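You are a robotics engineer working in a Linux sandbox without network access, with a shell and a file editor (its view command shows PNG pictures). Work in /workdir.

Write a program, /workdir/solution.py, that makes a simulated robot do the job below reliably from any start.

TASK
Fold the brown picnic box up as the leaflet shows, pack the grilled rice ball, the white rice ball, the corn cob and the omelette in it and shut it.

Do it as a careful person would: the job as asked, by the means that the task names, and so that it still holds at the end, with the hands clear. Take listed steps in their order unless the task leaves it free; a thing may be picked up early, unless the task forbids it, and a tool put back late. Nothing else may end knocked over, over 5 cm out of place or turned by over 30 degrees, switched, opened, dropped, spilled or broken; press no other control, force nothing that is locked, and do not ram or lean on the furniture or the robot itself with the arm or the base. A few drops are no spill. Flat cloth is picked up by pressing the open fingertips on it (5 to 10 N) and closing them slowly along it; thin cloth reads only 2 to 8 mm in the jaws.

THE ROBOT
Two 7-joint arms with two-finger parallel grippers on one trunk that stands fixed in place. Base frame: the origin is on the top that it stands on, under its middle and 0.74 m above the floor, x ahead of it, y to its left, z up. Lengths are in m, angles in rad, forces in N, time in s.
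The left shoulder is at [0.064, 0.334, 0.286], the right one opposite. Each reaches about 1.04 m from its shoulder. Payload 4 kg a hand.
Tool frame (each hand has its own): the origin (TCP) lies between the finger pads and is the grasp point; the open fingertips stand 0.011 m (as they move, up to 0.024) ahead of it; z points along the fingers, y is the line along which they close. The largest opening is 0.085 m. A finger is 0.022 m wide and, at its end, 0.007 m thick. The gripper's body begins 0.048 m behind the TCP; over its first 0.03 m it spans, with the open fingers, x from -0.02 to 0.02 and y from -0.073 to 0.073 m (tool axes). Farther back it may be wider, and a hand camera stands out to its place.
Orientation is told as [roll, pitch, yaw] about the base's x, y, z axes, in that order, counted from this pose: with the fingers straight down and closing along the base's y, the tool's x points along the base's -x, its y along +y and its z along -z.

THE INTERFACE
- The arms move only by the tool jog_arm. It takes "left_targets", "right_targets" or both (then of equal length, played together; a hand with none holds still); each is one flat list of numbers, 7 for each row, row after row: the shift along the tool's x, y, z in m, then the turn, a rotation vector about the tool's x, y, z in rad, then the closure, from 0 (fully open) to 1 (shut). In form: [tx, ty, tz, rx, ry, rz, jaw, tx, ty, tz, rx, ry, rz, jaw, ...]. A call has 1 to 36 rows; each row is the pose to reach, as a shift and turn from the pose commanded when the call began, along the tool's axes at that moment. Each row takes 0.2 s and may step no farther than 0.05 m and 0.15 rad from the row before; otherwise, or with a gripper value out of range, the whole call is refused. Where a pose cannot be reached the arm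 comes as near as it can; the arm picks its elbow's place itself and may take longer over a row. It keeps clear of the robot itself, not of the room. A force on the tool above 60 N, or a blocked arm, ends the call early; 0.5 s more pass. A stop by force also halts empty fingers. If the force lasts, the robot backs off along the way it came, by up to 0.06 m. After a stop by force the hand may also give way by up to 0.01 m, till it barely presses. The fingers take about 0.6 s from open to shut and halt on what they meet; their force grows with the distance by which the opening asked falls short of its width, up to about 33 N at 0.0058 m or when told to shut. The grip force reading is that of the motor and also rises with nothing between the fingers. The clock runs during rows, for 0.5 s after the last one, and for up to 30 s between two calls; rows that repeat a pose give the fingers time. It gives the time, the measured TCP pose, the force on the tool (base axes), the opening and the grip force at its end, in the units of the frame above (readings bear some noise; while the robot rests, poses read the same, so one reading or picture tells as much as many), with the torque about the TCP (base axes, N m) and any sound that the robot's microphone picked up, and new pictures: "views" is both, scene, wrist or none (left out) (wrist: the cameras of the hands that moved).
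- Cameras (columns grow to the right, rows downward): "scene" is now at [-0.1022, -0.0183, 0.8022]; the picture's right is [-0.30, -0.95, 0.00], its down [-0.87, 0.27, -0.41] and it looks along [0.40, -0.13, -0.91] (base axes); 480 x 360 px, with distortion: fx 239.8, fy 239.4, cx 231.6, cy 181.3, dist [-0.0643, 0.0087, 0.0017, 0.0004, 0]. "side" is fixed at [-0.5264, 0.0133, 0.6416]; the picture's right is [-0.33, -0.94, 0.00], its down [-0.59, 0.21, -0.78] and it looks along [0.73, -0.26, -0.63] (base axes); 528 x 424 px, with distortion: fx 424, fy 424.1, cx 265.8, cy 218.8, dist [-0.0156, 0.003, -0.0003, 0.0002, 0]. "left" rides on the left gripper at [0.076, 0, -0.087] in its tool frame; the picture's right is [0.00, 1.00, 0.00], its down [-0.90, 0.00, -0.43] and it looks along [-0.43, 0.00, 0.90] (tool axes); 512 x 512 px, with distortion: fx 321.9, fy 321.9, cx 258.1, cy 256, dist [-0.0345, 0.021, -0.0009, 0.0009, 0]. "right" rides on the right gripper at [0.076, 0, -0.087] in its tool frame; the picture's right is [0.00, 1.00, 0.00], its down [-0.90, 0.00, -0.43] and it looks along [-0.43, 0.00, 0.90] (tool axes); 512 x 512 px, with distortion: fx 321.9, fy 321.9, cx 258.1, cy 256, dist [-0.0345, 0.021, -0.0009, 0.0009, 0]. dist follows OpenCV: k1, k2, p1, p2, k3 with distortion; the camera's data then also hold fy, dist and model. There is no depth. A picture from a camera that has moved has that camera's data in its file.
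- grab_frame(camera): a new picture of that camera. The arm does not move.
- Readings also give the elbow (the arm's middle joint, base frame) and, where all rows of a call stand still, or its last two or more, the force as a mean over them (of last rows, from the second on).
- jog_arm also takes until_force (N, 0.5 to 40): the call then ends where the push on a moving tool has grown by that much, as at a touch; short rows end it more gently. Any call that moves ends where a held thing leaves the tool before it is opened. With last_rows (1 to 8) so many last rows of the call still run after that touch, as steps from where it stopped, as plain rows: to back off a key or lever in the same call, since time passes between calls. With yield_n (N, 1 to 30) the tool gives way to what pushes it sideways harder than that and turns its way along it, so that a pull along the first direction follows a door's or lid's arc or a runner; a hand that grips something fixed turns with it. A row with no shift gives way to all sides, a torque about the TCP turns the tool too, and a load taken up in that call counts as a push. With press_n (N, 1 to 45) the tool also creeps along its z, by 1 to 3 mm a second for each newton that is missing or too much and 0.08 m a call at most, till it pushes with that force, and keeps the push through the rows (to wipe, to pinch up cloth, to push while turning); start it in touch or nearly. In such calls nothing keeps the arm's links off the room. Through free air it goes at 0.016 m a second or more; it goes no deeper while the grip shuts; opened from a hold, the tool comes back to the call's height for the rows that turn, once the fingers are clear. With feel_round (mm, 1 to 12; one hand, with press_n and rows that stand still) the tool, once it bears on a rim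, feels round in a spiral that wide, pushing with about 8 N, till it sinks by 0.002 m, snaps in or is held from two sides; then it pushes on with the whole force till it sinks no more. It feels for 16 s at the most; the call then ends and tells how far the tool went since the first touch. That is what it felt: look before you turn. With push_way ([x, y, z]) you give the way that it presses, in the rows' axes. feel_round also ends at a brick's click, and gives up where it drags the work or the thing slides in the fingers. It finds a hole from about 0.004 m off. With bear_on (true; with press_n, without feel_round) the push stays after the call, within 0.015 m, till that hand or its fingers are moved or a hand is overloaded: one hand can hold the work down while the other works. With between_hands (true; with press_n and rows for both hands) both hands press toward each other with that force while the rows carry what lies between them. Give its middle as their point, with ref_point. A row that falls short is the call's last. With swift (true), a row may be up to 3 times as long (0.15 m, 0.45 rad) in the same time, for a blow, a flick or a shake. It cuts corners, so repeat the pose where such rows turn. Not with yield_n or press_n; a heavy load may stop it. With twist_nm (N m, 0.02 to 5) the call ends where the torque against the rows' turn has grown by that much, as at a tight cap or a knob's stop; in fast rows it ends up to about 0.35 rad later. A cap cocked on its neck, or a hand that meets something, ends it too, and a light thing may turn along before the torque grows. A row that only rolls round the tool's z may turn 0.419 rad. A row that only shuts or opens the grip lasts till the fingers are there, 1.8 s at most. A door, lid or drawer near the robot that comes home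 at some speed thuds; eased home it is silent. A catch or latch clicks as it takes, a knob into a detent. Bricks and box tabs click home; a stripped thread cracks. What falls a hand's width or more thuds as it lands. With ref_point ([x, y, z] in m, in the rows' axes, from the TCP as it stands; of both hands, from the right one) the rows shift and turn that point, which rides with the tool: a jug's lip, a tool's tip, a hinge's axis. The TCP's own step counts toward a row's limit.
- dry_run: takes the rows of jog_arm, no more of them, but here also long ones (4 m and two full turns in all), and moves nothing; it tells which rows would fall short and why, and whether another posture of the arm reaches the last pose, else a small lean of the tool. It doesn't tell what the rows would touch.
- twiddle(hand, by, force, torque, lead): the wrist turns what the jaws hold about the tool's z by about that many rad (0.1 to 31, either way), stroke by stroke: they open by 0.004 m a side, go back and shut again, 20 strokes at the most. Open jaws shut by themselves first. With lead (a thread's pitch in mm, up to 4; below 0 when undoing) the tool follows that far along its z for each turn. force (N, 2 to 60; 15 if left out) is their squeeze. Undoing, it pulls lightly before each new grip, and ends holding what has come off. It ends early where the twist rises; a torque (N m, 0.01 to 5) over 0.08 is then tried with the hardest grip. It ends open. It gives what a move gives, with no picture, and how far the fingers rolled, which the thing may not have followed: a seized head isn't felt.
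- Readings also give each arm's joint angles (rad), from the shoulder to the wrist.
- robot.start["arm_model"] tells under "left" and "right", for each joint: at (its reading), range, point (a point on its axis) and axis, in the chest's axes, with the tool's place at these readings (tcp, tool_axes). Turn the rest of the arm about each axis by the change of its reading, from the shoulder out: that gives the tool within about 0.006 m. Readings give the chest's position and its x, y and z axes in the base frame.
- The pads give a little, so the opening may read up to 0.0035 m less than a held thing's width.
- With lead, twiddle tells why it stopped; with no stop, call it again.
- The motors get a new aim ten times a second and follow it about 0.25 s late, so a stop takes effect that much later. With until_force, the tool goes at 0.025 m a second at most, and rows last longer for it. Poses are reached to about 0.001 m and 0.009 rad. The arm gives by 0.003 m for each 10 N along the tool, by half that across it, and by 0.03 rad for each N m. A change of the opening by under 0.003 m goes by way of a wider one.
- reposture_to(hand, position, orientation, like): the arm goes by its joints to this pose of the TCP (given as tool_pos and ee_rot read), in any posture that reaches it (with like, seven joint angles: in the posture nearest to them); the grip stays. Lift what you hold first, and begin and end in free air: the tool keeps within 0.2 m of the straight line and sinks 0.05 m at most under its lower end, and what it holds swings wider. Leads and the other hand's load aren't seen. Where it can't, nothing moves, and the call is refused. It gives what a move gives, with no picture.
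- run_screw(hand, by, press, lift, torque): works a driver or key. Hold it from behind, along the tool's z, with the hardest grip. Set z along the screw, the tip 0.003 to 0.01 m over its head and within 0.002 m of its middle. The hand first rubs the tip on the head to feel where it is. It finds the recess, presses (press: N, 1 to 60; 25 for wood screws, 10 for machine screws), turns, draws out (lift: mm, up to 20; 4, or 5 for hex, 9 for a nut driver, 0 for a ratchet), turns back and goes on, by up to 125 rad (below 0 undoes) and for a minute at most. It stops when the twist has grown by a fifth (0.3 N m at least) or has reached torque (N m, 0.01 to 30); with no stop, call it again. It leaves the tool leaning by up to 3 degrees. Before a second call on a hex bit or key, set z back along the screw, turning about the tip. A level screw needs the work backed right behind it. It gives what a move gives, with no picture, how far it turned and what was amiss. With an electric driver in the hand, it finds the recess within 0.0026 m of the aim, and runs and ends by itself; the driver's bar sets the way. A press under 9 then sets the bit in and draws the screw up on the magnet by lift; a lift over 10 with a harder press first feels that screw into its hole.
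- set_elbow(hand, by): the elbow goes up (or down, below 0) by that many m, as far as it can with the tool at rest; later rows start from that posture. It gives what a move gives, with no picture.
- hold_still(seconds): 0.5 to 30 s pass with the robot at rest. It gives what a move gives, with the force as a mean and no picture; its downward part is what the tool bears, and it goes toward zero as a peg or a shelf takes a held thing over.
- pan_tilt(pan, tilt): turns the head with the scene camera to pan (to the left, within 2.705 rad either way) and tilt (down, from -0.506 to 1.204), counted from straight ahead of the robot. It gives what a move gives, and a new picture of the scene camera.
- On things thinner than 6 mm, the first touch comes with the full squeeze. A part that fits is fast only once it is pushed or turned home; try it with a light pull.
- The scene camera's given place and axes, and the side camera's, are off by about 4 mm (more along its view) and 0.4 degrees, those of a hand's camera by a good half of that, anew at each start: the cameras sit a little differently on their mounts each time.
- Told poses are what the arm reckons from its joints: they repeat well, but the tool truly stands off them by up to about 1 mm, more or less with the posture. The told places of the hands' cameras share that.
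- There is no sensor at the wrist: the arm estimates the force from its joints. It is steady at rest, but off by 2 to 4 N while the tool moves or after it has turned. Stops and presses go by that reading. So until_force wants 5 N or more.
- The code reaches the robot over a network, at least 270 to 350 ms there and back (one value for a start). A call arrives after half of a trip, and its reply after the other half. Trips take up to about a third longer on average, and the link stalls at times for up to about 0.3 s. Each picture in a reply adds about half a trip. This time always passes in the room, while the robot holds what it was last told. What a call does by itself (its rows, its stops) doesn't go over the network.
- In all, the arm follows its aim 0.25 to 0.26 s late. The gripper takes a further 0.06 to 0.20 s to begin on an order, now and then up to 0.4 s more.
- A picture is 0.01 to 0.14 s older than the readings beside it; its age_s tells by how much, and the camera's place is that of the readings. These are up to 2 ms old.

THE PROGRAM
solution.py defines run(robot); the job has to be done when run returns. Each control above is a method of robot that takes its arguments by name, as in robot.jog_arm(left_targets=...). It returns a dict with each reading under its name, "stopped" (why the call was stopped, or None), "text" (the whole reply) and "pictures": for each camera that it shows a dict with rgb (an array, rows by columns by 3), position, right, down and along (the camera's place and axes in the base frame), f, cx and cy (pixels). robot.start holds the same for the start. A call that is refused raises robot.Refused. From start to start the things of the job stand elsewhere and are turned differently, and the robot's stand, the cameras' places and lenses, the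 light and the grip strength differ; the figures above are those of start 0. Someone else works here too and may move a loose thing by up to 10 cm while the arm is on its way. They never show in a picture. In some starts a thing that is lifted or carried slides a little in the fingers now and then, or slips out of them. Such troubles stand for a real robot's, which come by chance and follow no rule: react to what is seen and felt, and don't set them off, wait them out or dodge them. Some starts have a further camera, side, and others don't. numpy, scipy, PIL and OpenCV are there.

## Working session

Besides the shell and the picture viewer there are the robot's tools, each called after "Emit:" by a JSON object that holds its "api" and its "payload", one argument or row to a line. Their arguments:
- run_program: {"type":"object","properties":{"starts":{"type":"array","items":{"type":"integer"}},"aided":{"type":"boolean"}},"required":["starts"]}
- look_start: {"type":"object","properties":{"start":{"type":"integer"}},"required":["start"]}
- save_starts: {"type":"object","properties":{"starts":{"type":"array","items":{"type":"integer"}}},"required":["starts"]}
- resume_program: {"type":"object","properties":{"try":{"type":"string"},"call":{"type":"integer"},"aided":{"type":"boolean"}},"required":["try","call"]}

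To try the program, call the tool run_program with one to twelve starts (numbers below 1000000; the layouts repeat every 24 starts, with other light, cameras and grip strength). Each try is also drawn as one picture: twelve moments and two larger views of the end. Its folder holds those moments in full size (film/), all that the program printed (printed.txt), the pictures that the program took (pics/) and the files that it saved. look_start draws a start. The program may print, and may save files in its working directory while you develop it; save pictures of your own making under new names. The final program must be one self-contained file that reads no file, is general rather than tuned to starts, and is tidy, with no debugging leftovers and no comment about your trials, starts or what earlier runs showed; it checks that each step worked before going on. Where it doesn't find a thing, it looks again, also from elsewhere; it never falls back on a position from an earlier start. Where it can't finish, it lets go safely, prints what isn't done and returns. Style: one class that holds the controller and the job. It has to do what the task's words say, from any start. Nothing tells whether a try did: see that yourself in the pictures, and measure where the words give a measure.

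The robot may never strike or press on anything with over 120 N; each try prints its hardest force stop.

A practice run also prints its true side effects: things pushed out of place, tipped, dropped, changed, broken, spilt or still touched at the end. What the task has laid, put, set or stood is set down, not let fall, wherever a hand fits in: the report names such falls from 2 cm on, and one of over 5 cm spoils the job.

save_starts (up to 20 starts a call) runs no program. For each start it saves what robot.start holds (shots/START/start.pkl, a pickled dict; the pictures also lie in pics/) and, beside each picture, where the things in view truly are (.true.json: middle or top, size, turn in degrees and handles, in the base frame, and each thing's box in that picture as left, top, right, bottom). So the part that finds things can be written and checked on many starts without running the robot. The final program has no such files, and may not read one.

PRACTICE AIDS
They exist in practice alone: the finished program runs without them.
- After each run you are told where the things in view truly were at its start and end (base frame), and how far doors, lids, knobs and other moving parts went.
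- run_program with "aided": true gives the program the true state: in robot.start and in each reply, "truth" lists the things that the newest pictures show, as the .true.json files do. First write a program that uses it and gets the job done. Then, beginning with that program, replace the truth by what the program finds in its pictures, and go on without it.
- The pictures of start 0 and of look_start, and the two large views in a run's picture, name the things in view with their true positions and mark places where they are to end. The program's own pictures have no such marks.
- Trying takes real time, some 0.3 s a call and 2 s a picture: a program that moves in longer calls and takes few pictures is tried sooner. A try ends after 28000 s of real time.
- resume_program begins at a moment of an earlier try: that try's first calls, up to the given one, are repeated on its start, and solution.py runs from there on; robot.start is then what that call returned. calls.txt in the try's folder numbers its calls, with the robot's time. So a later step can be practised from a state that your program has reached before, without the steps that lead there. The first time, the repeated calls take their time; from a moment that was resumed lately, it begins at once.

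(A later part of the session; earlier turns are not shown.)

View /workdir/v/a.png

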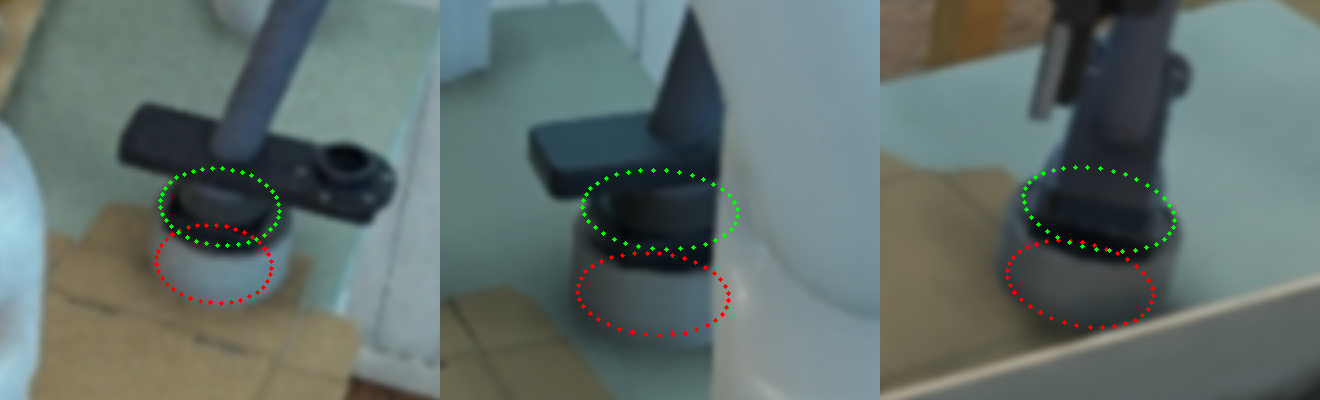

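```bash
cd /workdir && ls && wc -l src/*.py && cat mk ea.py ed.py
```

```text
an.py
armmodel.txt
cam.py
core.py
e1.py
e10.py
e11.py
e2.py
e3.py
e4.py
e5.py
e6.py
e7.py
e8.py
e9.py
e9_shut.py
ea.py
ed.py
er.py
lay.py
lay.txt
lib.py
lk.py
mk
mont.py
pics
plot.py
pt.py
pv.py
room.py
runs
sh.py
shots
sim.py
simrun
solution.py
src
src_055
src_ctx6a
src_old
start0
t1.py
t10.py
t11.py
t12.py
t13.py
t14.py
t15.py
t16.py
t17.py
t2.py
t3.py
t4.py
t5.py
t6.py
t7.py
t8.py
t9.py
tr.py
v
xlib.py
   328 src/a_head.py
   295 src/b_sight.py
   307 src/b_strokes.py
   403 src/c_ctrl.py
   198 src/d_look.py
   133 src/dev.py
   358 src/e_job.py
  2022 total
#!/bin/bash
# ./mk [experiment file] : build solution.py (with dev helpers if an experiment is given) and lib.py
cd /workdir
cat src/a_head.py src/b_*.py src/c_*.py $(ls src/d_*.py 2>/dev/null) src/e_job.py > core.py
python3 -c "
open('lib.py','w').write(open('core.py').read()+open('src/dev.py').read().replace('LAYOUTS_HERE',open('lay.txt').read()).replace('ARM_HERE',open('armmodel.txt').read()))"
if [ -n "$1" ]; then cat lib.py $1 > solution.py; else cp core.py solution.py; fi


def run(robot):
    global MAX_SETBACKS
    MAX_SETBACKS = 1
    Logged(robot).do_job()
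def edit(p,*pairs):
    p='/workdir/'+p; s=open(p).read()
    for a,b in pairs:
        assert s.count(a)==1,(p,a,s.count(a)); s=s.replace(a,b)
    open(p,'w').write(s)
def between(p,a,b,new):
    p='/workdir/'+p; s=open(p).read(); i=s.index(a); j=s.index(b,i) if b else len(s); open(p,'w').write(s[:i]+new+s[j:])
```

```bash
cd /workdir && cat src/a_head.py
```

```text
"""Fold a flat card blank into a picnic box, pack four foods in it and shut it.

One hand holds the box down while the other works a crease. Card springs back, so each crease is
folded well past square. Every stroke is planned against a model of the robot and its surroundings,
the box is shifted when a stroke is out of reach, and each result is measured in the cameras.

Box frame: origin on the table under the middle of the floor, x to the right side, y to the lid.
"""
import contextlib
import itertools
from collections import Counter, namedtuple

import cv2
import numpy as np
from scipy import linalg, ndimage, optimize, sparse
from scipy.spatial.transform import Rotation

HANDS = ("left", "right")
CAMERAS = ("scene",) + HANDS
OTHER = {"left": "right", "right": "left"}
EX, EY, EZ = np.eye(3)
FINGERS_DOWN = np.diag([-1.0, 1.0, -1.0])
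MAX_OPENING = 0.085

# Spheres (x, y, z, radius; tool frame) that cover a hand. The first four are the finger pads.
FINGER_SHUT = np.array([[0, .003, .013, .012], [0, .006, -.008, .015], [0, .018, -.034, .022], [0, .038, -.063, .027]])
FINGER_OPEN = np.array([[0, .046, .000, .012], [0, .049, -.021, .015], [0, .055, -.047, .022], [0, .050, -.080, .027]])
HAND_BODY = np.array([[0, 0, -.075, .033], [0, 0, -.12, .042], [0, 0, -.16, .042], [0, 0, -.205, .042],
                      [0, 0, -.255, .05], [.079, 0, -.1, .028], [-.04, 0, -.102, .028],
                      [.066, .025, -.155, .027], [.066, -.025, -.155, .027]])
PADS = 4
# Spheres (fraction of the link, radius) along the upper arm and the forearm.
UPPER_ARM = np.array([[.2, .062], [.36, .052], [.52, .052], [.68, .052], [.84, .06], [1, .068]])
FOREARM = np.array([[.2, .06], [.4, .05], [.6, .045], [.8, .05], [1, .056]])
JOINT_LEVER = np.array([.6, .7, .45, .5, .3, .33, .12])

# Panels of the blank: parent, a point of the crease, the way out from it, and the flat outline (mm).
CARD, WALL, LID = 0.0032, 0.0509, 0.163
Panel = namedtuple("Panel", "parent hinge out outline")


def _panels():
    def whole(half):
        return half + [(-x, y) for x, y in half[::-1]]

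    table = {
        "floor": (None, (0, 0), (1, 0), whole([(86.6, -86.6), (86.6, 86.6)])),
        "front": ("floor", (0, -86.6), (0, -1), whole([(87, -137.7), (87, -86.6)])),
        "ridge": ("front", (0, -137.7), (0, -1), whole([(84, -144.5), (84, -137.7)])),
        "inner": ("ridge", (0, -144.5), (0, -1), whole([(82, -191.5), (84, -144.5)])),
        "back": ("floor", (0, 86.6), (0, 1), whole([(87, 86.6), (87, 137.5)])),
        "lid": ("back", (0, 137.5), (0, 1), whole([(82, 137.5), (82, 300.5)])),
        "flap": ("lid", (0, 300.5), (0, 1), whole([(78, 300.5), (67, 343)])),
    }
    for name, s in (("right", 1), ("left", -1)):
        for part, parent, hinge, out, outline in (
                ("side", "floor", (86.6, 0), (1, 0), [(86.6, -83.3), (138, -83.3), (138, 83.3), (86.6, 83.3)]),
                ("tab", "inner", (49, -191.5), (0, -1), [(34, -195), (64, -195), (66, -191.5), (32, -191.5)]),
                ("front ear", name + " side", (113, -83.3), (0, -1),
                 [(90, -143), (126, -143), (136.5, -120), (136.5, -83.3), (90, -83.3)]),
                ("back ear", name + " side", (113, 83.3), (0, 1),
                 [(90, 83.3), (136.5, 83.3), (136.5, 120), (126, 141.5), (90, 141.5)]),
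                ("wing", "lid", (82, 233), (1, 0),
                 [(82, 142), (96, 146), (112, 164), (125, 190), (125, 277), (82, 294)])):
            table[f"{name} {part}"] = (parent, (s * hinge[0], hinge[1]), (s * out[0], out[1]),
                                       [(s * x, y) for x, y in outline][::s])
    return {name: Panel(parent, np.array([hinge[0] / 1000, hinge[1] / 1000, CARD / 2]), np.array([*out, 0.0]),
                        np.array([[x / 1000, y / 1000, CARD / 2] for x, y in outline]))
            for name, (parent, hinge, out, outline) in table.items()}


PANELS = _panels()
TABLE_HALF = np.array([0.35, 0.6])
CHART = np.linspace(-0.8, 0.8, 321, dtype=np.float32)
FLOOR_FEET = np.array([[x, y, -1] for x in (-.07, .07) for y in (-.08, .11)])
LID_FEET = np.array([[x, .28, -1] for x in (-.07, .07)])
LATTICE = np.array([0.014, 0.014, 4])
LEAFLET_SLOPE = 60.5
LEAFLET_CORNERS = np.array([[x, y, z] for x in (-.216, .216) for y, z in ((-.006, 0), (.146, .268), (.2, 0))])
BOARD = np.array([.05, .16, .012])
ROOM_HALF = np.array([.077, .075])
FOOD_MATCH = 0.72
MARGIN = 0.006
ARM_MARGIN = 0.02
BOX_MARGIN = 0.015
HOVER = 0.085
TIP_HALF = np.array([0.011, 0.004])
LEANS = (0, -14, 14, -27, 27, -40, 40)
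EAR_PINCH = 0.004
HOLD_FORCE, CREASE_FORCE, TAB_FORCE, DRAG_FORCE, TOUCH_FORCE = 36, 28, 26, 10, 8
WRIST_TORQUE, WRIST_LEVER = 7.0, 0.33
DWELL = 6
FOOD_SQUEEZE = 0.004
ARM_GIVE = np.array([0.0007, 0.0007, 0.00033])
CARRY_HEIGHT = 0.082
EASY_COST = 1.5
MAX_SETBACKS = 4

# How far the told places of the cameras may be off (m, degrees): for good, and from one posture to the next.
CAMERA_DOUBT = np.outer([1, .6, .6], [.004, .004, .006, .4, .4, .4])
POSE_DOUBT = np.array([.0005, .0005, .0005, .06, .06, .06])
OFFSETS = np.linspace(-.014, .014, 71)
EDGE_REACH = 0.0015
FAR = 9
# How far (x, y, yaw) the box may be from where it is expected: if it may have slid, and if it should not have.
LOOSE, FIRM = np.array([.02, .02, 8]), np.array([.0015, .0015, .5])
BOX_DOUBT = np.array([.0035, .0035, 1.3])
POST = np.array([[0, 0, .03, .055], [.05, 0, .08, .035], [-.06, 0, .08, .045]]
                + [[-.231 * (z - .06), 0, z, .019] for z in np.arange(.1, .7, .015)])

SIDES = ("right side", "left side")
EARS = ("right front ear", "left front ear", "right back ear", "left back ear")
FRONT = ("front", "ridge", "inner", "right tab", "left tab")
FOODS = ("grilled rice ball", "white rice ball", "corn cob", "omelette")
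# How far each food may be turned either way before it looks the same again.
FOOD_TURNS = dict(zip(FOODS, (60, 180, 0, 90)))
# Between which slopes the panels have to rest after each kind of fold.
RESTS = {"side": [(70, 102)], "ear": [(76, 135)], "inner": [(32, 100), (122, 285)], "front": [(82, 98), (255, 285)],
         "wing": [(88, 135)], "flap": [(85, 135)], "back": [(15, 100), (20, 110)], "lid": [(80, 98), (176, 190)]}
# The stages come in this order; the steps within a stage may come in any.
STAGES = (SIDES, EARS, ("inner",), ("front",), ("right wing", "left wing", "flap"), ("back",), FOODS, ("lid",))
SLOTS = np.array([[x, y, CARD] for y in (.037, -.033) for x in (-.038, .038)])

# A stroke is a chain of tool poses with the opening at each and the rows that each leg takes at least.
Stroke = namedtuple("Stroke", "poses openings rows penalty")
# A move is a stroke given to a hand, with the joint angles and covering spheres at each pose.
Move = namedtuple("Move", "hand stroke joints spheres cost")
# A recipe has the strokes that fold a panel and those that hold the box meanwhile, the points that the card sweeps,
# the crease angles that result, the direction in which the hands should be in line and the pose where the holder joins.
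Recipe = namedtuple("Recipe", "works holds swept result along joined")
Plan = namedtuple("Plan", "cost work hold")
# A food's frame lies under its middle; the outline is given in that frame.
Food = namedtuple("Food", "frame outline height")
# A view is an undistorted picture. Its shades are the lightness, the warmth and the greenness of each pixel,
# and whether the sight is clear there.
View = namedtuple("View", "name frame lens shades")
# A pattern has pairs of points on a thing and beside it, the cues that weigh the difference of their shades,
# and how far the thing goes down from each pair.
Pattern = namedtuple("Pattern", "pairs cues depths")
# Where a pattern was found, how well its visible pairs agree with the views (up to 1), and what share is visible.
Find = namedtuple("Find", "frame match share")
# Edges of the card in a view: the rim points, their pixels, metres across the edge per pixel of shift, the size of
# a pixel there, and the likeness to an edge at each of the offsets.
Edges = namedtuple("Edges", "which places gauge grain likeness")
# A fit of the box, with the errors of the cameras and their information matrix, the doubt about the box's place,
# the share of its edges that was found, and the evidence for it.
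Fit = namedtuple("Fit", "box angles errors trust doubt match score")


class Trouble(Exception):
    """A step could not be carried out."""


class Amiss(Trouble):
    """Things are not as a step needs them, but it is known how they are."""


class NoWay(Trouble):
    """An arm has no clear way to where it should go; nothing has moved."""


def turn(axis, degrees):
    return Rotation.from_rotvec(np.asarray(axis, float) * np.radians(degrees)).as_matrix()


def pose(position=(0, 0, 0), axes=np.eye(3)):
    matrix = np.eye(4)
    matrix[:3, :3], matrix[:3, 3] = axes, position
    return matrix


def flat_pose(x, y, yaw):
    return pose((x, y, 0), turn(EZ, yaw))


def yaw_of(frame):
    return np.degrees(np.arctan2(frame[1, 0], frame[0, 0]))


def place_of(frame):
    return np.array([*frame[:2, 3], yaw_of(frame)])


def place_near(frame, place):
    """The place of a frame, with its yaw counted within half a turn of that of another place."""
    return np.array([*frame[:2, 3], place[2] + wrapped(yaw_of(frame) - place[2])])


def apart(frame, other, limits):
    """Whether two frames differ by more than the limits (x, y, yaw)."""
    return np.any(np.abs(place_of(np.linalg.inv(frame) @ other)) > limits)


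def shift_and_turn(first, last):
    """The shift and the rotation vector that lead from one pose to another, in the axes of the first."""
    leg = np.linalg.inv(first) @ last
    return np.concatenate([leg[:3, 3], Rotation.from_matrix(leg[:3, :3]).as_rotvec()])


def camera_frame(picture):
    return pose(picture["position"], np.array([picture[axis] for axis in ("right", "down", "along")]).T)


def placed(frame, points):
    return np.asarray(points) @ frame[:3, :3].T + frame[:3, 3]


def unit(vectors):
    return vectors / np.maximum(np.linalg.norm(vectors, axis=-1, keepdims=True), 1e-9)


def wrapped(degrees):
    return (degrees + 180) % 360 - 180


def panel_frames(angles):
    """The transform that takes each panel from the flat blank to its place at these crease angles."""
    frames = {"floor": np.eye(4)}
    for name, panel in PANELS.items():
        if panel.parent:
            axes = turn(np.cross(panel.out, EZ), angles.get(name, 0))
            frames[name] = frames[panel.parent] @ pose(panel.hinge - axes @ panel.hinge, axes)
    return frames


def block(frame, low, high):
    """An obstacle that fills the span between two corners of a frame."""
    low, high = np.asarray(low, float), np.asarray(high, float)
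    return frame @ pose((low + high) / 2), (high - low) / 2


def panel_blocks(box, angles, names=PANELS):
    frames = panel_frames(angles)
    return [block(box @ frames[name], PANELS[name].outline.min(0) - EZ * CARD / 2,
                  PANELS[name].outline.max(0) + EZ * CARD / 2) for name in names]


def post_blocks():
    """The post that carries the scene camera, with its foot and its head."""
    base = np.eye(4)
    return [block(base, (-.042, -.042, 0), (.042, .042, .07)), block(base, (-.1, -.03, .03), (.075, .03, .1)),
            block(base, (-.25, -.09, .7), (-.07, .09, .9)),
            block(pose((0, 0, .06), turn(EY, -13)), (-.016, -.016, 0), (.016, .016, .72))]


def food_block(food, frame=np.eye(4)):
    middle, size, yaw = cv2.minAreaRect(food.outline.astype(np.float32))
    return frame @ food.frame @ pose((*middle, food.height / 2), turn(EZ, yaw)), np.array([*size, food.height]) / 2


def along_outline(outline, spacing):
    """Evenly spread points of an outline."""
    return np.concatenate([np.linspace(a, b, int(np.linalg.norm(b - a) / spacing) + 1, endpoint=False)
                           for a, b in zip(outline, np.roll(outline, -1, 0))])


def card_points(states):
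    """Points on the edges of all panels in these states of the box."""
    return np.unique(np.concatenate([placed(frame, along_outline(PANELS[name].outline, .03)) for angles in states
                                     for name, frame in panel_frames(angles).items()]).round(3), axis=0)


def block_gap(spheres, blocks):
    """The least gap between each set of spheres (..., n, 4) and the blocks."""
    flat = spheres.reshape(-1, 4).astype(np.float32).T
    least = np.full(flat.shape[1], 9, np.float32)
    for frame, half in blocks:
        axes = frame[:3, :3].T
        local = axes.astype(np.float32) @ flat[:3] - (axes @ frame[:3, 3]).astype(np.float32)[:, None]
        beyond = np.maximum(np.abs(local) - half.astype(np.float32)[:, None], 0)
        least = np.minimum(least, (beyond * beyond).sum(0))
    return (np.sqrt(least) - flat[3]).reshape(spheres.shape[:-1]).min(-1)


def sphere_gap(spheres, others):
    """The least gap between each set of spheres (..., n, 4) and all the other spheres."""
    a, b = spheres.reshape(-1, 4).astype(np.float32), others.reshape(-1, 4).astype(np.float32)
    squared = (a[:, :3] ** 2).sum(1)[:, None] + (b[:, :3] ** 2).sum(1) - 2 * a[:, :3] @ b[:, :3].T
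    gaps = (np.sqrt(np.maximum(squared, 0)) - b[:, 3]).min(1) - a[:, 3]
    return gaps.reshape(spheres.shape[:-1]).min(-1)


def cheapest_ways(tolls, start):
    """The cost of reaching each cell of a lattice from the start, and the cell before it; the last axis is a ring."""
    index = np.arange(tolls.size).reshape(tolls.shape)
    links = []
    for step in list(itertools.product((-1, 0, 1), repeat=3))[:13]:
        costs = (tolls + np.roll(tolls, step, (0, 1, 2))) * np.linalg.norm(step) / 2
        links.append([values[np.isfinite(costs)] for values in (costs, index, np.roll(index, step, (0, 1, 2)))])
    costs, firsts, lasts = map(np.concatenate, zip(*links))
    return sparse.csgraph.dijkstra(sparse.csr_matrix((costs, (firsts, lasts)), (tolls.size, tolls.size)), False,
                                   index[start], return_predecessors=True)


def crowding(gap):
    """What it costs to pass an obstacle at this gap."""
    return 30 * np.maximum(0.03 - gap, 0)


def worth(plans):
    """How good a place of the box is, given the plans that it allows."""
    return sum(max(4 - plan.cost, 1) for plan in plans.values())


def tip_reach(opening):
    """How far the fingertips stand ahead of the TCP."""
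    return np.sqrt(0.0575 ** 2 - (opening / 2 - 0.0057) ** 2) - 0.0332


def hand_spheres(tools, openings):
    share = np.broadcast_to(openings, tools.shape[:-2])[..., None, None] / MAX_OPENING
    finger = FINGER_SHUT + share * (FINGER_OPEN - FINGER_SHUT)
    fingers = np.repeat(finger, 2, axis=-2)
    fingers[..., 1::2, 1] *= -1
    local = np.concatenate([fingers, np.broadcast_to(HAND_BODY, tools.shape[:-2] + HAND_BODY.shape)], -2)
    local[..., :3] = local[..., :3] @ np.swapaxes(tools[..., :3, :3], -1, -2) + tools[..., None, :3, 3]
    return local


def link_spheres(points):
    """Spheres along the upper arm and the forearm, from the joint points (n, 7, 3)."""
    parts = []
    for first, last, cover in ((1, 3, UPPER_ARM), (3, 5, FOREARM)):
        middles = points[:, None, first] + cover[:, :1] * (points[:, None, last] - points[:, None, first])
        parts.append(np.concatenate([middles, np.broadcast_to(cover[:, 1:], middles.shape[:2] + (1,))], -1))
    return np.concatenate(parts, 1)
```

```bash
cd /workdir && cat src/c_ctrl.py
```

```text
class PicnicPacker:
    def __init__(self, robot):
        self.robot = robot
        self.reading = robot.start
        self.arms = {hand: self.upright_arm(robot.start["arm_model"][hand]) for hand in HANDS}
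        self.aim = {hand: self.tool(hand) for hand in HANDS}
        self.opening = {hand: min(self.reading[hand + "_gripper_width"], MAX_OPENING) for hand in HANDS}
        self.mounts = {hand: np.linalg.inv(self.tool(hand)) @ camera_frame(robot.start["pictures"][hand]) for hand in HANDS}
        self.head = camera_frame(robot.start["pictures"]["scene"])
        self.eyes = []
        self.random = np.random.default_rng(0)
        self.table = self.leaflet = self.board = self.box = self.chart = None
        self.angles = {}
        self.foods, self.packed = {}, {}
        self.pending = [name for stage in STAGES for name in stage]
        self.holder = self.tried = None
        self.errors, self.trust = 0 * CAMERA_DOUBT, np.diag(CAMERA_DOUBT.ravel() ** -2)

    # ---------------------------------------------------------------- kinematics

    def upright_arm(self, model):
        """The arm's joint points, axis signs and tool pose with all joints at zero."""
        frame, points, signs = pose(self.reading["chest position"]), [], []
        for point, axis, angle in zip(model["point"], unit(np.array(model["axis"])), model["at"]):
            points.append(placed(frame, point))
            signs.append(np.sign((frame[:3, :3] @ axis).sum()))
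            axes = turn(axis, -np.degrees(angle))
            frame = frame @ pose(point - axes @ point, axes)
        tool = frame @ pose(model["tcp"], np.array(model["tool_axes"]).T)
        return {"points": np.array(points + [tool[:3, 3]]), "signs": np.array(signs),
                "axes": np.round(tool[:3, :3]), "range": np.array(model["range"])}

    def forward(self, hand, joints):
        """Tool poses, joint points and joint axes for a batch of joint angles."""
        arm, count = self.arms[hand], len(joints)
        x, y, z = (np.tile(axis, (count, 1)) for axis in np.eye(3))
        at = np.tile(arm["points"][0], (count, 1))
        cos, sin = np.cos(joints), np.sin(joints) * arm["signs"]
        points, axes = [], []
        for i, link in enumerate(np.diff(arm["points"], axis=0)):
            c, s = cos[:, i, None], sin[:, i, None]
            points.append(at)
            axes.append((y if i % 2 else z) * arm["signs"][i])
            if i % 2:
                z, x = c * z + s * x, c * x - s * z
            else:
                x, y = c * x + s * y, c * y - s * x
            at = at + link[0] * x + link[1] * y + link[2] * z
        tools = np.tile(np.eye(4), (count, 1, 1))
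        tools[:, :3, :3], tools[:, :3, 3] = np.stack([x, y, z], -1) @ arm["axes"], at
        return tools, np.stack(points, 1), np.stack(axes, 1)

    def postures(self, hand, tools):
        """Rough joint angles for the tool poses at several elbow places, and the pose that each is for."""
        arm = self.arms[hand]
        heights = arm["points"][:, 2]
        upper, fore, wrist = np.diff(heights[[1, 3, 5, 7]])
        shoulder = np.append(arm["points"][0, :2], heights[1])
        spans = tools[:, :3, 3] - wrist * tools[:, :3, 2] - shoulder
        lengths = np.linalg.norm(spans, axis=1)
        near = np.flatnonzero((lengths > 0.24) & (lengths < upper + fore - 0.002))
        which, swivel, branch = (grid.ravel() for grid in np.meshgrid(near, [0.05, -.4, .4, -.8, .8], [1, -1]))
        line, length = unit(spans[which]), lengths[which, None]
        up = unit(EZ - line * line[:, 2:])
        along = (upper ** 2 - fore ** 2 + length ** 2) / (2 * length)
        elbow = line * along + np.sqrt(upper ** 2 - along ** 2) * (
            up * np.cos(swivel)[:, None] + np.cross(line, up) * np.sin(swivel)[:, None])
        joints = np.zeros((len(which), 7))
        if len(which):
            joints[:, 0] = np.arctan2(branch * elbow[:, 1], branch * elbow[:, 0])
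            joints[:, 1] = branch * np.arccos(elbow[:, 2] / upper)
            so_far = Rotation.from_euler("ZY", joints[:, :2])
            forearm = so_far.inv().apply(unit(spans[which] - elbow))
            joints[:, 2], joints[:, 3] = np.arctan2(forearm[:, 1], forearm[:, 0]), np.arccos(forearm[:, 2])
            so_far = so_far * Rotation.from_euler("ZY", joints[:, 2:4])
            rest = so_far.inv().as_matrix() @ tools[which, :3, :3] @ arm["axes"].T
            joints[:, 4] = np.arctan2(rest[:, 1, 2], rest[:, 0, 2])
            joints[:, 5] = np.arccos(np.clip(rest[:, 2, 2], -1, 1))
            joints[:, 6] = np.arctan2(rest[:, 2, 1], -rest[:, 2, 0])
        natural = np.abs(joints[:, 2]) < 1.9
        return (joints * arm["signs"])[natural], which[natural]

    def tracked(self, hand, joints, tools):
        """Where the joints end when the tool is jogged to the poses, and whether it gets there freely."""
        for share in (0.5, 1, 1, 1):
            now, points, axes = self.forward(hand, joints)
            twist = np.cross(now[:, :3, :3], tools[:, :3, :3], axis=1).sum(2) / 2
            miss = np.concatenate([tools[:, :3, 3] - now[:, :3, 3], twist], 1)
            columns = np.concatenate([np.cross(axes, now[:, None, :3, 3] - points), axes], 2)
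            square = np.swapaxes(columns, 1, 2) @ columns + 1e-5 * np.eye(6)
            joints = joints + share * (columns @ np.linalg.solve(square, miss[..., None]))[..., 0]
        return joints, (np.linalg.norm(miss, axis=1) < 0.004) & (self.joint_room(hand, joints) > 0)

    def joint_room(self, hand, joints):
        low, high = self.arms[hand]["range"].T
        return np.minimum(joints - low - [.06, .06, .06, .25, .06, .06, .06], high - 0.04 - joints).min(-1)

    # ---------------------------------------------------------------- obstacles

    def spheres(self, hand, joints, openings):
        tools, points, _ = self.forward(hand, joints)
        return np.concatenate([hand_spheres(tools, openings), link_spheres(points)], 1)

    def present_spheres(self, hand):
        return self.spheres(hand, self.joints(hand)[None], self.opening[hand])[0]

    def column(self, hand):
        """Spheres that cover the fixed foot of an arm, up to its shoulder."""
        x, y, _ = self.arms[hand]["points"][0]
        return np.array([[x, y, z, r] for z, r in ((.02, .052), (.06, .052), (.1, .05), (.14, .05), (.18, .052),
                                                   (.23, .06), (.285, .068))])

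    def columns(self):
        return np.concatenate([self.column(hand) for hand in HANDS])

    def loose_things(self, with_board=True):
        """Blocks for the leaflet, and for the board and the foods that are not yet packed."""
        blocks = []
        if self.leaflet is not None:
            sheet = self.leaflet @ pose(axes=turn(EX, LEAFLET_SLOPE))
            blocks += [block(sheet, (-.212, 0, -.01), (.212, .3, .002)),
                       block(self.leaflet, (-.212, .09, 0), (.212, .2, .17)),
                       block(self.leaflet, (-.212, 0, 0), (.212, .2, .001))]
        if with_board and self.board is not None:
            blocks += [block(self.board, (-.05, -.16, 0), (.05, .16, .012))] + [*map(food_block, self.foods.values())]
        return blocks

    def surroundings(self, with_board=True):
        """Blocks for the table top, the camera post, the furniture round the table and what stands on it."""
        blocks = [block(np.eye(4), (-2, -2, -1), (2, 2, 0))] + post_blocks()
        if self.table is not None:
            blocks += [block(self.table, (-2, -2, -1), (2, -.85, 2)), block(self.table, (.35, -2, -1), (2, 2, .37)),
                       block(self.table, (-.02, -.9, -1), (.35, -.66, .4))]
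        return blocks + self.loose_things(with_board)

    def chart_table(self):
        """Chart the room that there is at each spot of the table: to the edge, for flat card and for raised card."""
        cells = np.stack(np.meshgrid(CHART, CHART, 0, 0, indexing="ij"), -1)[:, :, 0]
        edge = (TABLE_HALF - np.abs(cells[:, :, 0, :2])).min(-1)
        cells[..., :3] = placed(self.table, cells[..., :3])
        flat = block_gap(cells, self.loose_things())
        cells[..., 2] = 0.04
        raised = np.min([flat, block_gap(cells, post_blocks()), sphere_gap(cells, self.columns())], axis=0)
        self.chart = np.array([edge, flat, raised], np.float32)

    def box_room(self, spots, yaw, points):
        """Room round these points of the card with the box at each of the spots (x, y), turned by the yaw.

        Points below the card are those that the table has to bear.
        """
        layer = np.digitize(points[:, 2], [-CARD, 2 * CARD])
        origins = ((spots - self.table[:2, 3]) @ self.table[:2, :2]).astype(np.float32)
        offsets = (points @ turn(EZ, yaw - yaw_of(self.table)).T).astype(np.float32)
        row, column = (np.clip((origins[..., k, None] + offsets[:, k] - CHART[0]) / (CHART[1] - CHART[0]) + 0.5,
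                               0, len(CHART) - 1).astype(int) for k in (0, 1))
        return self.chart[layer, row, column].min(-1)

    def hand_gap(self, spheres, blocks):
        """Room round the hand; its pads may touch the table, which is the first block."""
        above = (spheres[..., PADS:, 2] - spheres[..., PADS:, 3]).min(-1) + 0.015
        return np.minimum(np.minimum(block_gap(spheres, blocks[1:]), sphere_gap(spheres, self.columns())), above)

    def link_gap(self, hand, links, blocks):
        return np.minimum(block_gap(links, blocks), sphere_gap(links, self.column(OTHER[hand])))

    # ---------------------------------------------------------------- planning

    def moves(self, strokes, frame, hands=HANDS, with_board=True):
        """All ways to play one of these strokes (of equal length, given in the frame), best first."""
        if not strokes:
            return []
        blocks = self.surroundings(with_board)
        tools = frame @ np.array([stroke.poses for stroke in strokes])
        covers = hand_spheres(tools, np.array([stroke.openings for stroke in strokes]))
        room = self.hand_gap(covers, blocks).min(1)
        clear = np.flatnonzero(room > MARGIN)
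        found = []
        for hand in hands:
            joints, which = self.postures(hand, tools[clear, 0])
            which = clear[which]
            gap, chain, links = room[which], np.zeros((len(which), 0, 7)), np.zeros((len(which), 0, 11, 4))
            for k in range(tools.shape[1]):
                if not len(which):
                    break
                joints, good = self.tracked(hand, joints, tools[which, k])
                now = link_spheres(self.forward(hand, joints)[1])
                gap = np.minimum(gap, self.link_gap(hand, now, blocks))
                good &= gap > MARGIN
                chain, links = np.append(chain, joints[:, None], 1)[good], np.append(links, now[:, None], 1)[good]
                joints, which, gap = joints[good], which[good], gap[good]
            if len(which):
                costs = (crowding(gap) + 2 * np.maximum(0.2 - self.joint_room(hand, chain).min(1), 0)
                         + 0.15 * np.linalg.norm((chain[:, 0] - self.joints(hand)) * JOINT_LEVER, axis=1))
                whole = np.concatenate([covers[which], links], 2)
                found += [Move(hand, strokes[i]._replace(poses=tools[i]), chain[n], whole[n],
                               costs[n] + strokes[i].penalty) for n, i in enumerate(which)]
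        return sorted(found, key=lambda move: move.cost)

    def pair(self, works, holds, along, joined):
        """The best plan from one hand's working moves and the other's holding moves, or None.

        The hands should be in line along the given direction. Where the holder joins in late, the forces
        are slight and the arms may come closer.
        """
        best, margin = None, ARM_MARGIN / 2 if joined else ARM_MARGIN
        holds = holds[:40] + holds[40::len(holds) // 200 + 1]
        resting = np.array([move.spheres[-1] for move in holds])
        spots = np.array([move.stroke.poses[-1][:3, 3] for move in holds])
        for work in works[:10] + works[10::len(works) // 25 + 1]:
            bound = best.cost if best else np.inf
            askew = np.abs((spots - work.stroke.poses[1][:3, 3]) @ along)
            costs = work.cost + np.array([move.cost for move in holds]) + (askew / 0.04) ** 2
            alive = np.flatnonzero((costs < bound) & (askew < 0.045))
            gaps = np.full(len(alive), 1.0)
            for k in sorted(range(joined, len(work.spheres)), key=lambda k: (k % 4, -k)):
                gaps = np.minimum(gaps, sphere_gap(resting[alive], work.spheres[k]))
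                keep = (gaps > margin) & (costs[alive] + crowding(gaps) < bound)
                alive, gaps = alive[keep], gaps[keep]
            totals = costs[alive] + crowding(gaps)
            for n in np.argsort(totals):
                if sphere_gap(holds[alive[n]].spheres, work.spheres[[joined, -1]]).min() > margin:
                    best = Plan(totals[n], work, holds[alive[n]])
                    break
        return best

    def route(self, hand, first, last, other):
        """Joint waypoints from first to last past all obstacles and the other arm's spheres, or None."""
        blocks = self.surroundings()
        if self.box is not None:
            blocks += panel_blocks(self.box, self.angles)
        low, high = self.arms[hand]["range"].T

        def gaps(joints):
            spheres = self.spheres(hand, joints, self.opening[hand])
            fist, links = spheres[:, :-11], spheres[:, -11:]
            folded = np.linalg.norm(fist[:, :, None, :3] - links[:, None, :4, :3], axis=-1) - fist[:, :, None, 3]
            return np.min([self.hand_gap(fist, blocks), self.link_gap(hand, links, blocks),
                           sphere_gap(spheres, other), folded.min((1, 2)) - 0.055,
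                           fist[..., 2].min(1) - 0.04], axis=0)

        def span(a, b):
            return np.linalg.norm((a - b) * JOINT_LEVER, axis=-1)

        ends = gaps(np.array([first, last])) - 0.004

        def free(a, b):
            line = np.linspace(a, b, int(span(a, b) / 0.015) + 2)
            need = np.minimum(ends[0] + 0.05 * span(line, first), ends[1] + 0.05 * span(line, last))
            return bool(np.all(gaps(line) > np.minimum(need, 0.03)))

        if ends[1] < 0:
            return None
        if free(first, last):
            return [first, last]
        trees = [[[first]], [[last]]]
        for attempt in range(1200):
            grown, facing = trees[attempt % 2], trees[1 - attempt % 2]
            target = first + self.random.random() * (last - first)
            target = np.clip(target + self.random.normal(size=7) * min(0.25 + attempt / 300, 1.5), low + .1, high - .1)
            chain = min(grown, key=lambda chain: span(chain[-1], target))
            target = chain[-1] + (target - chain[-1]) * min(1, 0.25 / span(chain[-1], target))
            if not free(chain[-1], target):
                continue
            grown.append(chain + [target])
            meeting = min(facing, key=lambda chain: span(chain[-1], target))
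            if free(target, meeting[-1]):
                way = (grown[-1] + meeting[::-1])[::-1 if attempt % 2 else 1]
                for _ in range(2):
                    way = [q for a, b in zip(way, way[1:]) for q in np.linspace(a, b, 3, endpoint=False)] + way[-1:]
                    short, i = way[:1], 0
                    while i < len(way) - 1:
                        i = next((k for k in range(len(way) - 1, i + 1, -1) if free(way[i], way[k])), i + 1)
                        short.append(way[i])
                    way = short[::-1]
                return way
        return None

    # ---------------------------------------------------------------- moving

    def tool(self, hand):
        axes = Rotation.from_euler("xyz", self.reading[hand + "_ee_rot"]).as_matrix() @ FINGERS_DOWN
        return pose(self.reading[hand + "_tool_pos"], axes)

    def joints(self, hand):
        return np.array(self.reading[hand + "_joint angles"])

    def force(self, hand):
        return np.array(self.reading[hand + "_ft_force"])

    def jog(self, hand, poses, openings=None, rows=1, partner=None, **options):
        """Take the tool through the poses in straight lines, and the other through the partner poses.

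        Returns why it stopped early, if it did.
        """
        openings = np.broadcast_to(self.opening[hand] if openings is None else openings, len(poses))
        ways = {hand: poses} if partner is None else {hand: poses, OTHER[hand]: partner}
        steps, before, width = [], self.aim, self.opening[hand]
        for k, (opening, least) in enumerate(zip(openings, np.broadcast_to(rows, len(poses)))):
            legs = {side: shift_and_turn(before[side], way[k]) for side, way in ways.items()}
            count = max(least, *(int(max(np.linalg.norm(leg[:3]) / 0.025, np.linalg.norm(leg[3:]) / 0.12)) + 1
                                 for leg in legs.values()))
            for share in np.arange(1, count + 1) / count:
                steps.append(({side: before[side] @ pose(leg[:3] * share, Rotation.from_rotvec(leg[3:] * share).as_matrix())
                               for side, leg in legs.items()}, width + share * (opening - width)))
            before, width = steps[-1]
        for first in range(0, len(steps), 36):
            targets = {side + "_targets": [] for side in ways}
            for goals, self.opening[hand] in steps[first:first + 36]:
                for side, goal in goals.items():
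                    targets[side + "_targets"] += [*shift_and_turn(self.aim[side], goal).tolist(),
                                                   float(np.clip(1 - self.opening[side] / MAX_OPENING, 0, 1))]
            self.reading = self.robot.jog_arm(**targets, **options)
            self.aim.update(goals)
            if self.reading["stopped"] or "out of reach" in self.reading["text"]:
                self.aim.update({side: self.tool(side) for side in (HANDS if self.reading["stopped"] else ways)})
                return self.reading["stopped"] or "out of reach"
        return None

    def set_opening(self, hand, opening):
        if abs(opening - self.opening[hand]) > 1e-4:
            self.opening[hand] = opening
            self.jog(hand, [self.aim[hand]])

    def follow(self, hand, way):
        """Drive the joints through the waypoints in short legs, and tell whether they kept to them."""
        for a, b in zip(way, way[1:]):
            for joints in np.linspace(a, b, int(np.linalg.norm((b - a) * JOINT_LEVER) / 0.4) + 2)[1:]:
                goal = self.forward(hand, joints[None])[0][0]
                tilt = Rotation.from_matrix(goal[:3, :3] @ FINGERS_DOWN).as_euler("xyz")
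                try:
                    self.reading = self.robot.reposture_to(hand=hand, position=goal[:3, 3].tolist(),
                                                           orientation=tilt.tolist(), like=joints.tolist())
                except self.robot.Refused as refusal:
                    raise Trouble(f"the {hand} arm would not move ({refusal})")
                self.aim[hand] = goal
                if self.reading["stopped"]:
                    self.aim = {side: self.tool(side) for side in HANDS}
                    raise Trouble(f"the {hand} arm did not arrive ({self.reading['stopped']})")
                if np.abs(self.joints(hand) - joints).max() > 0.2:
                    return False
        return True

    def rest_posture(self, hand, *others):
        """Joint angles that hold the hand high up, out of the view and clear of the other arm and these spheres."""
        others = np.concatenate([spheres.reshape(-1, 4) for spheres in (self.present_spheres(OTHER[hand]), *others)])
        blocks = self.surroundings()
        sign = self.arms[hand]["signs"][0]
        choices = np.array([[sign * swing, lean, 0, 1.5, 0, 1.4, self.joints(hand)[6]]
                            for swing in np.linspace(-2.6, 2.6, 27) for lean in (-0.3, -0.1, 0.1)])
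        spheres = self.spheres(hand, choices, MAX_OPENING)
        room = np.minimum(block_gap(spheres, blocks), sphere_gap(spheres, others))
        outward = sign * choices[:, 0] * np.sign(self.arms[hand]["points"][0, 1])
        return choices[np.argmax(30 * np.minimum(room, 0.07) - np.abs(outward - 0.7))]

    def travel(self, goals, attempts=4):
        """Bring each hand to its joint angles, setting one arm aside first where they block each other."""
        orders = [[(hand, goals[hand]) for hand in order] for order in itertools.permutations(goals)]
        orders += [[(OTHER[legs[0][0]], self.rest_posture(OTHER[legs[0][0]]))] + legs for legs in orders
                   if not self.holder]
        for legs in orders:
            at, ways = {hand: self.joints(hand) for hand in HANDS}, []
            for hand, goal in legs:
                other = self.spheres(OTHER[hand], at[OTHER[hand]][None], self.opening[OTHER[hand]])
                way = self.route(hand, at[hand], goal, other)
                if way is None:
                    break
                ways.append((hand, way))
                at[hand] = goal
            else:
                if all(self.follow(hand, way) for hand, way in ways):
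                    return None
                if attempts == 1:
                    raise Trouble("an arm will not take the planned posture")
                return self.travel(goals, attempts - 1)
        raise NoWay("there is no clear way for the arms")

    def reach(self, *moves):
        """Bring the hands to the starts of their moves; a hand without one keeps out of the way."""
        goals = {move.hand: move.joints[0] for move in moves}
        idle = OTHER[moves[0].hand]
        if idle not in goals and (sphere_gap(self.present_spheres(idle), moves[0].spheres) < 0.05
                                  or self.tool(idle)[2, 3] < 0.33):
            goals = {idle: self.rest_posture(idle, moves[0].spheres), **goals}
        for move in moves:
            self.set_opening(move.hand, min(move.stroke.openings[0], self.opening[move.hand]))
        self.travel(goals)
        for move in moves:
            self.set_opening(move.hand, move.stroke.openings[0])

    def descend(self, hand, goal):
        """Lower the hand gently to a pose on the way to which it should touch nothing."""
        stopped = self.jog(hand, [goal], rows=3, until_force=TOUCH_FORCE)
        if stopped:
            raise Trouble(f"the {hand} hand met something ({stopped})")

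    def play(self, move, first=1, last=None, shift=np.eye(4)):
        """Play a stretch of a move's stroke, shifted by as much as its object has since moved."""
        poses, openings, rows, _ = move.stroke
        stopped = self.jog(move.hand, shift @ poses[first:last], openings[first:last], rows[first:last])
        if stopped:
            raise Trouble(f"the {move.hand} hand was stopped ({stopped})")
```

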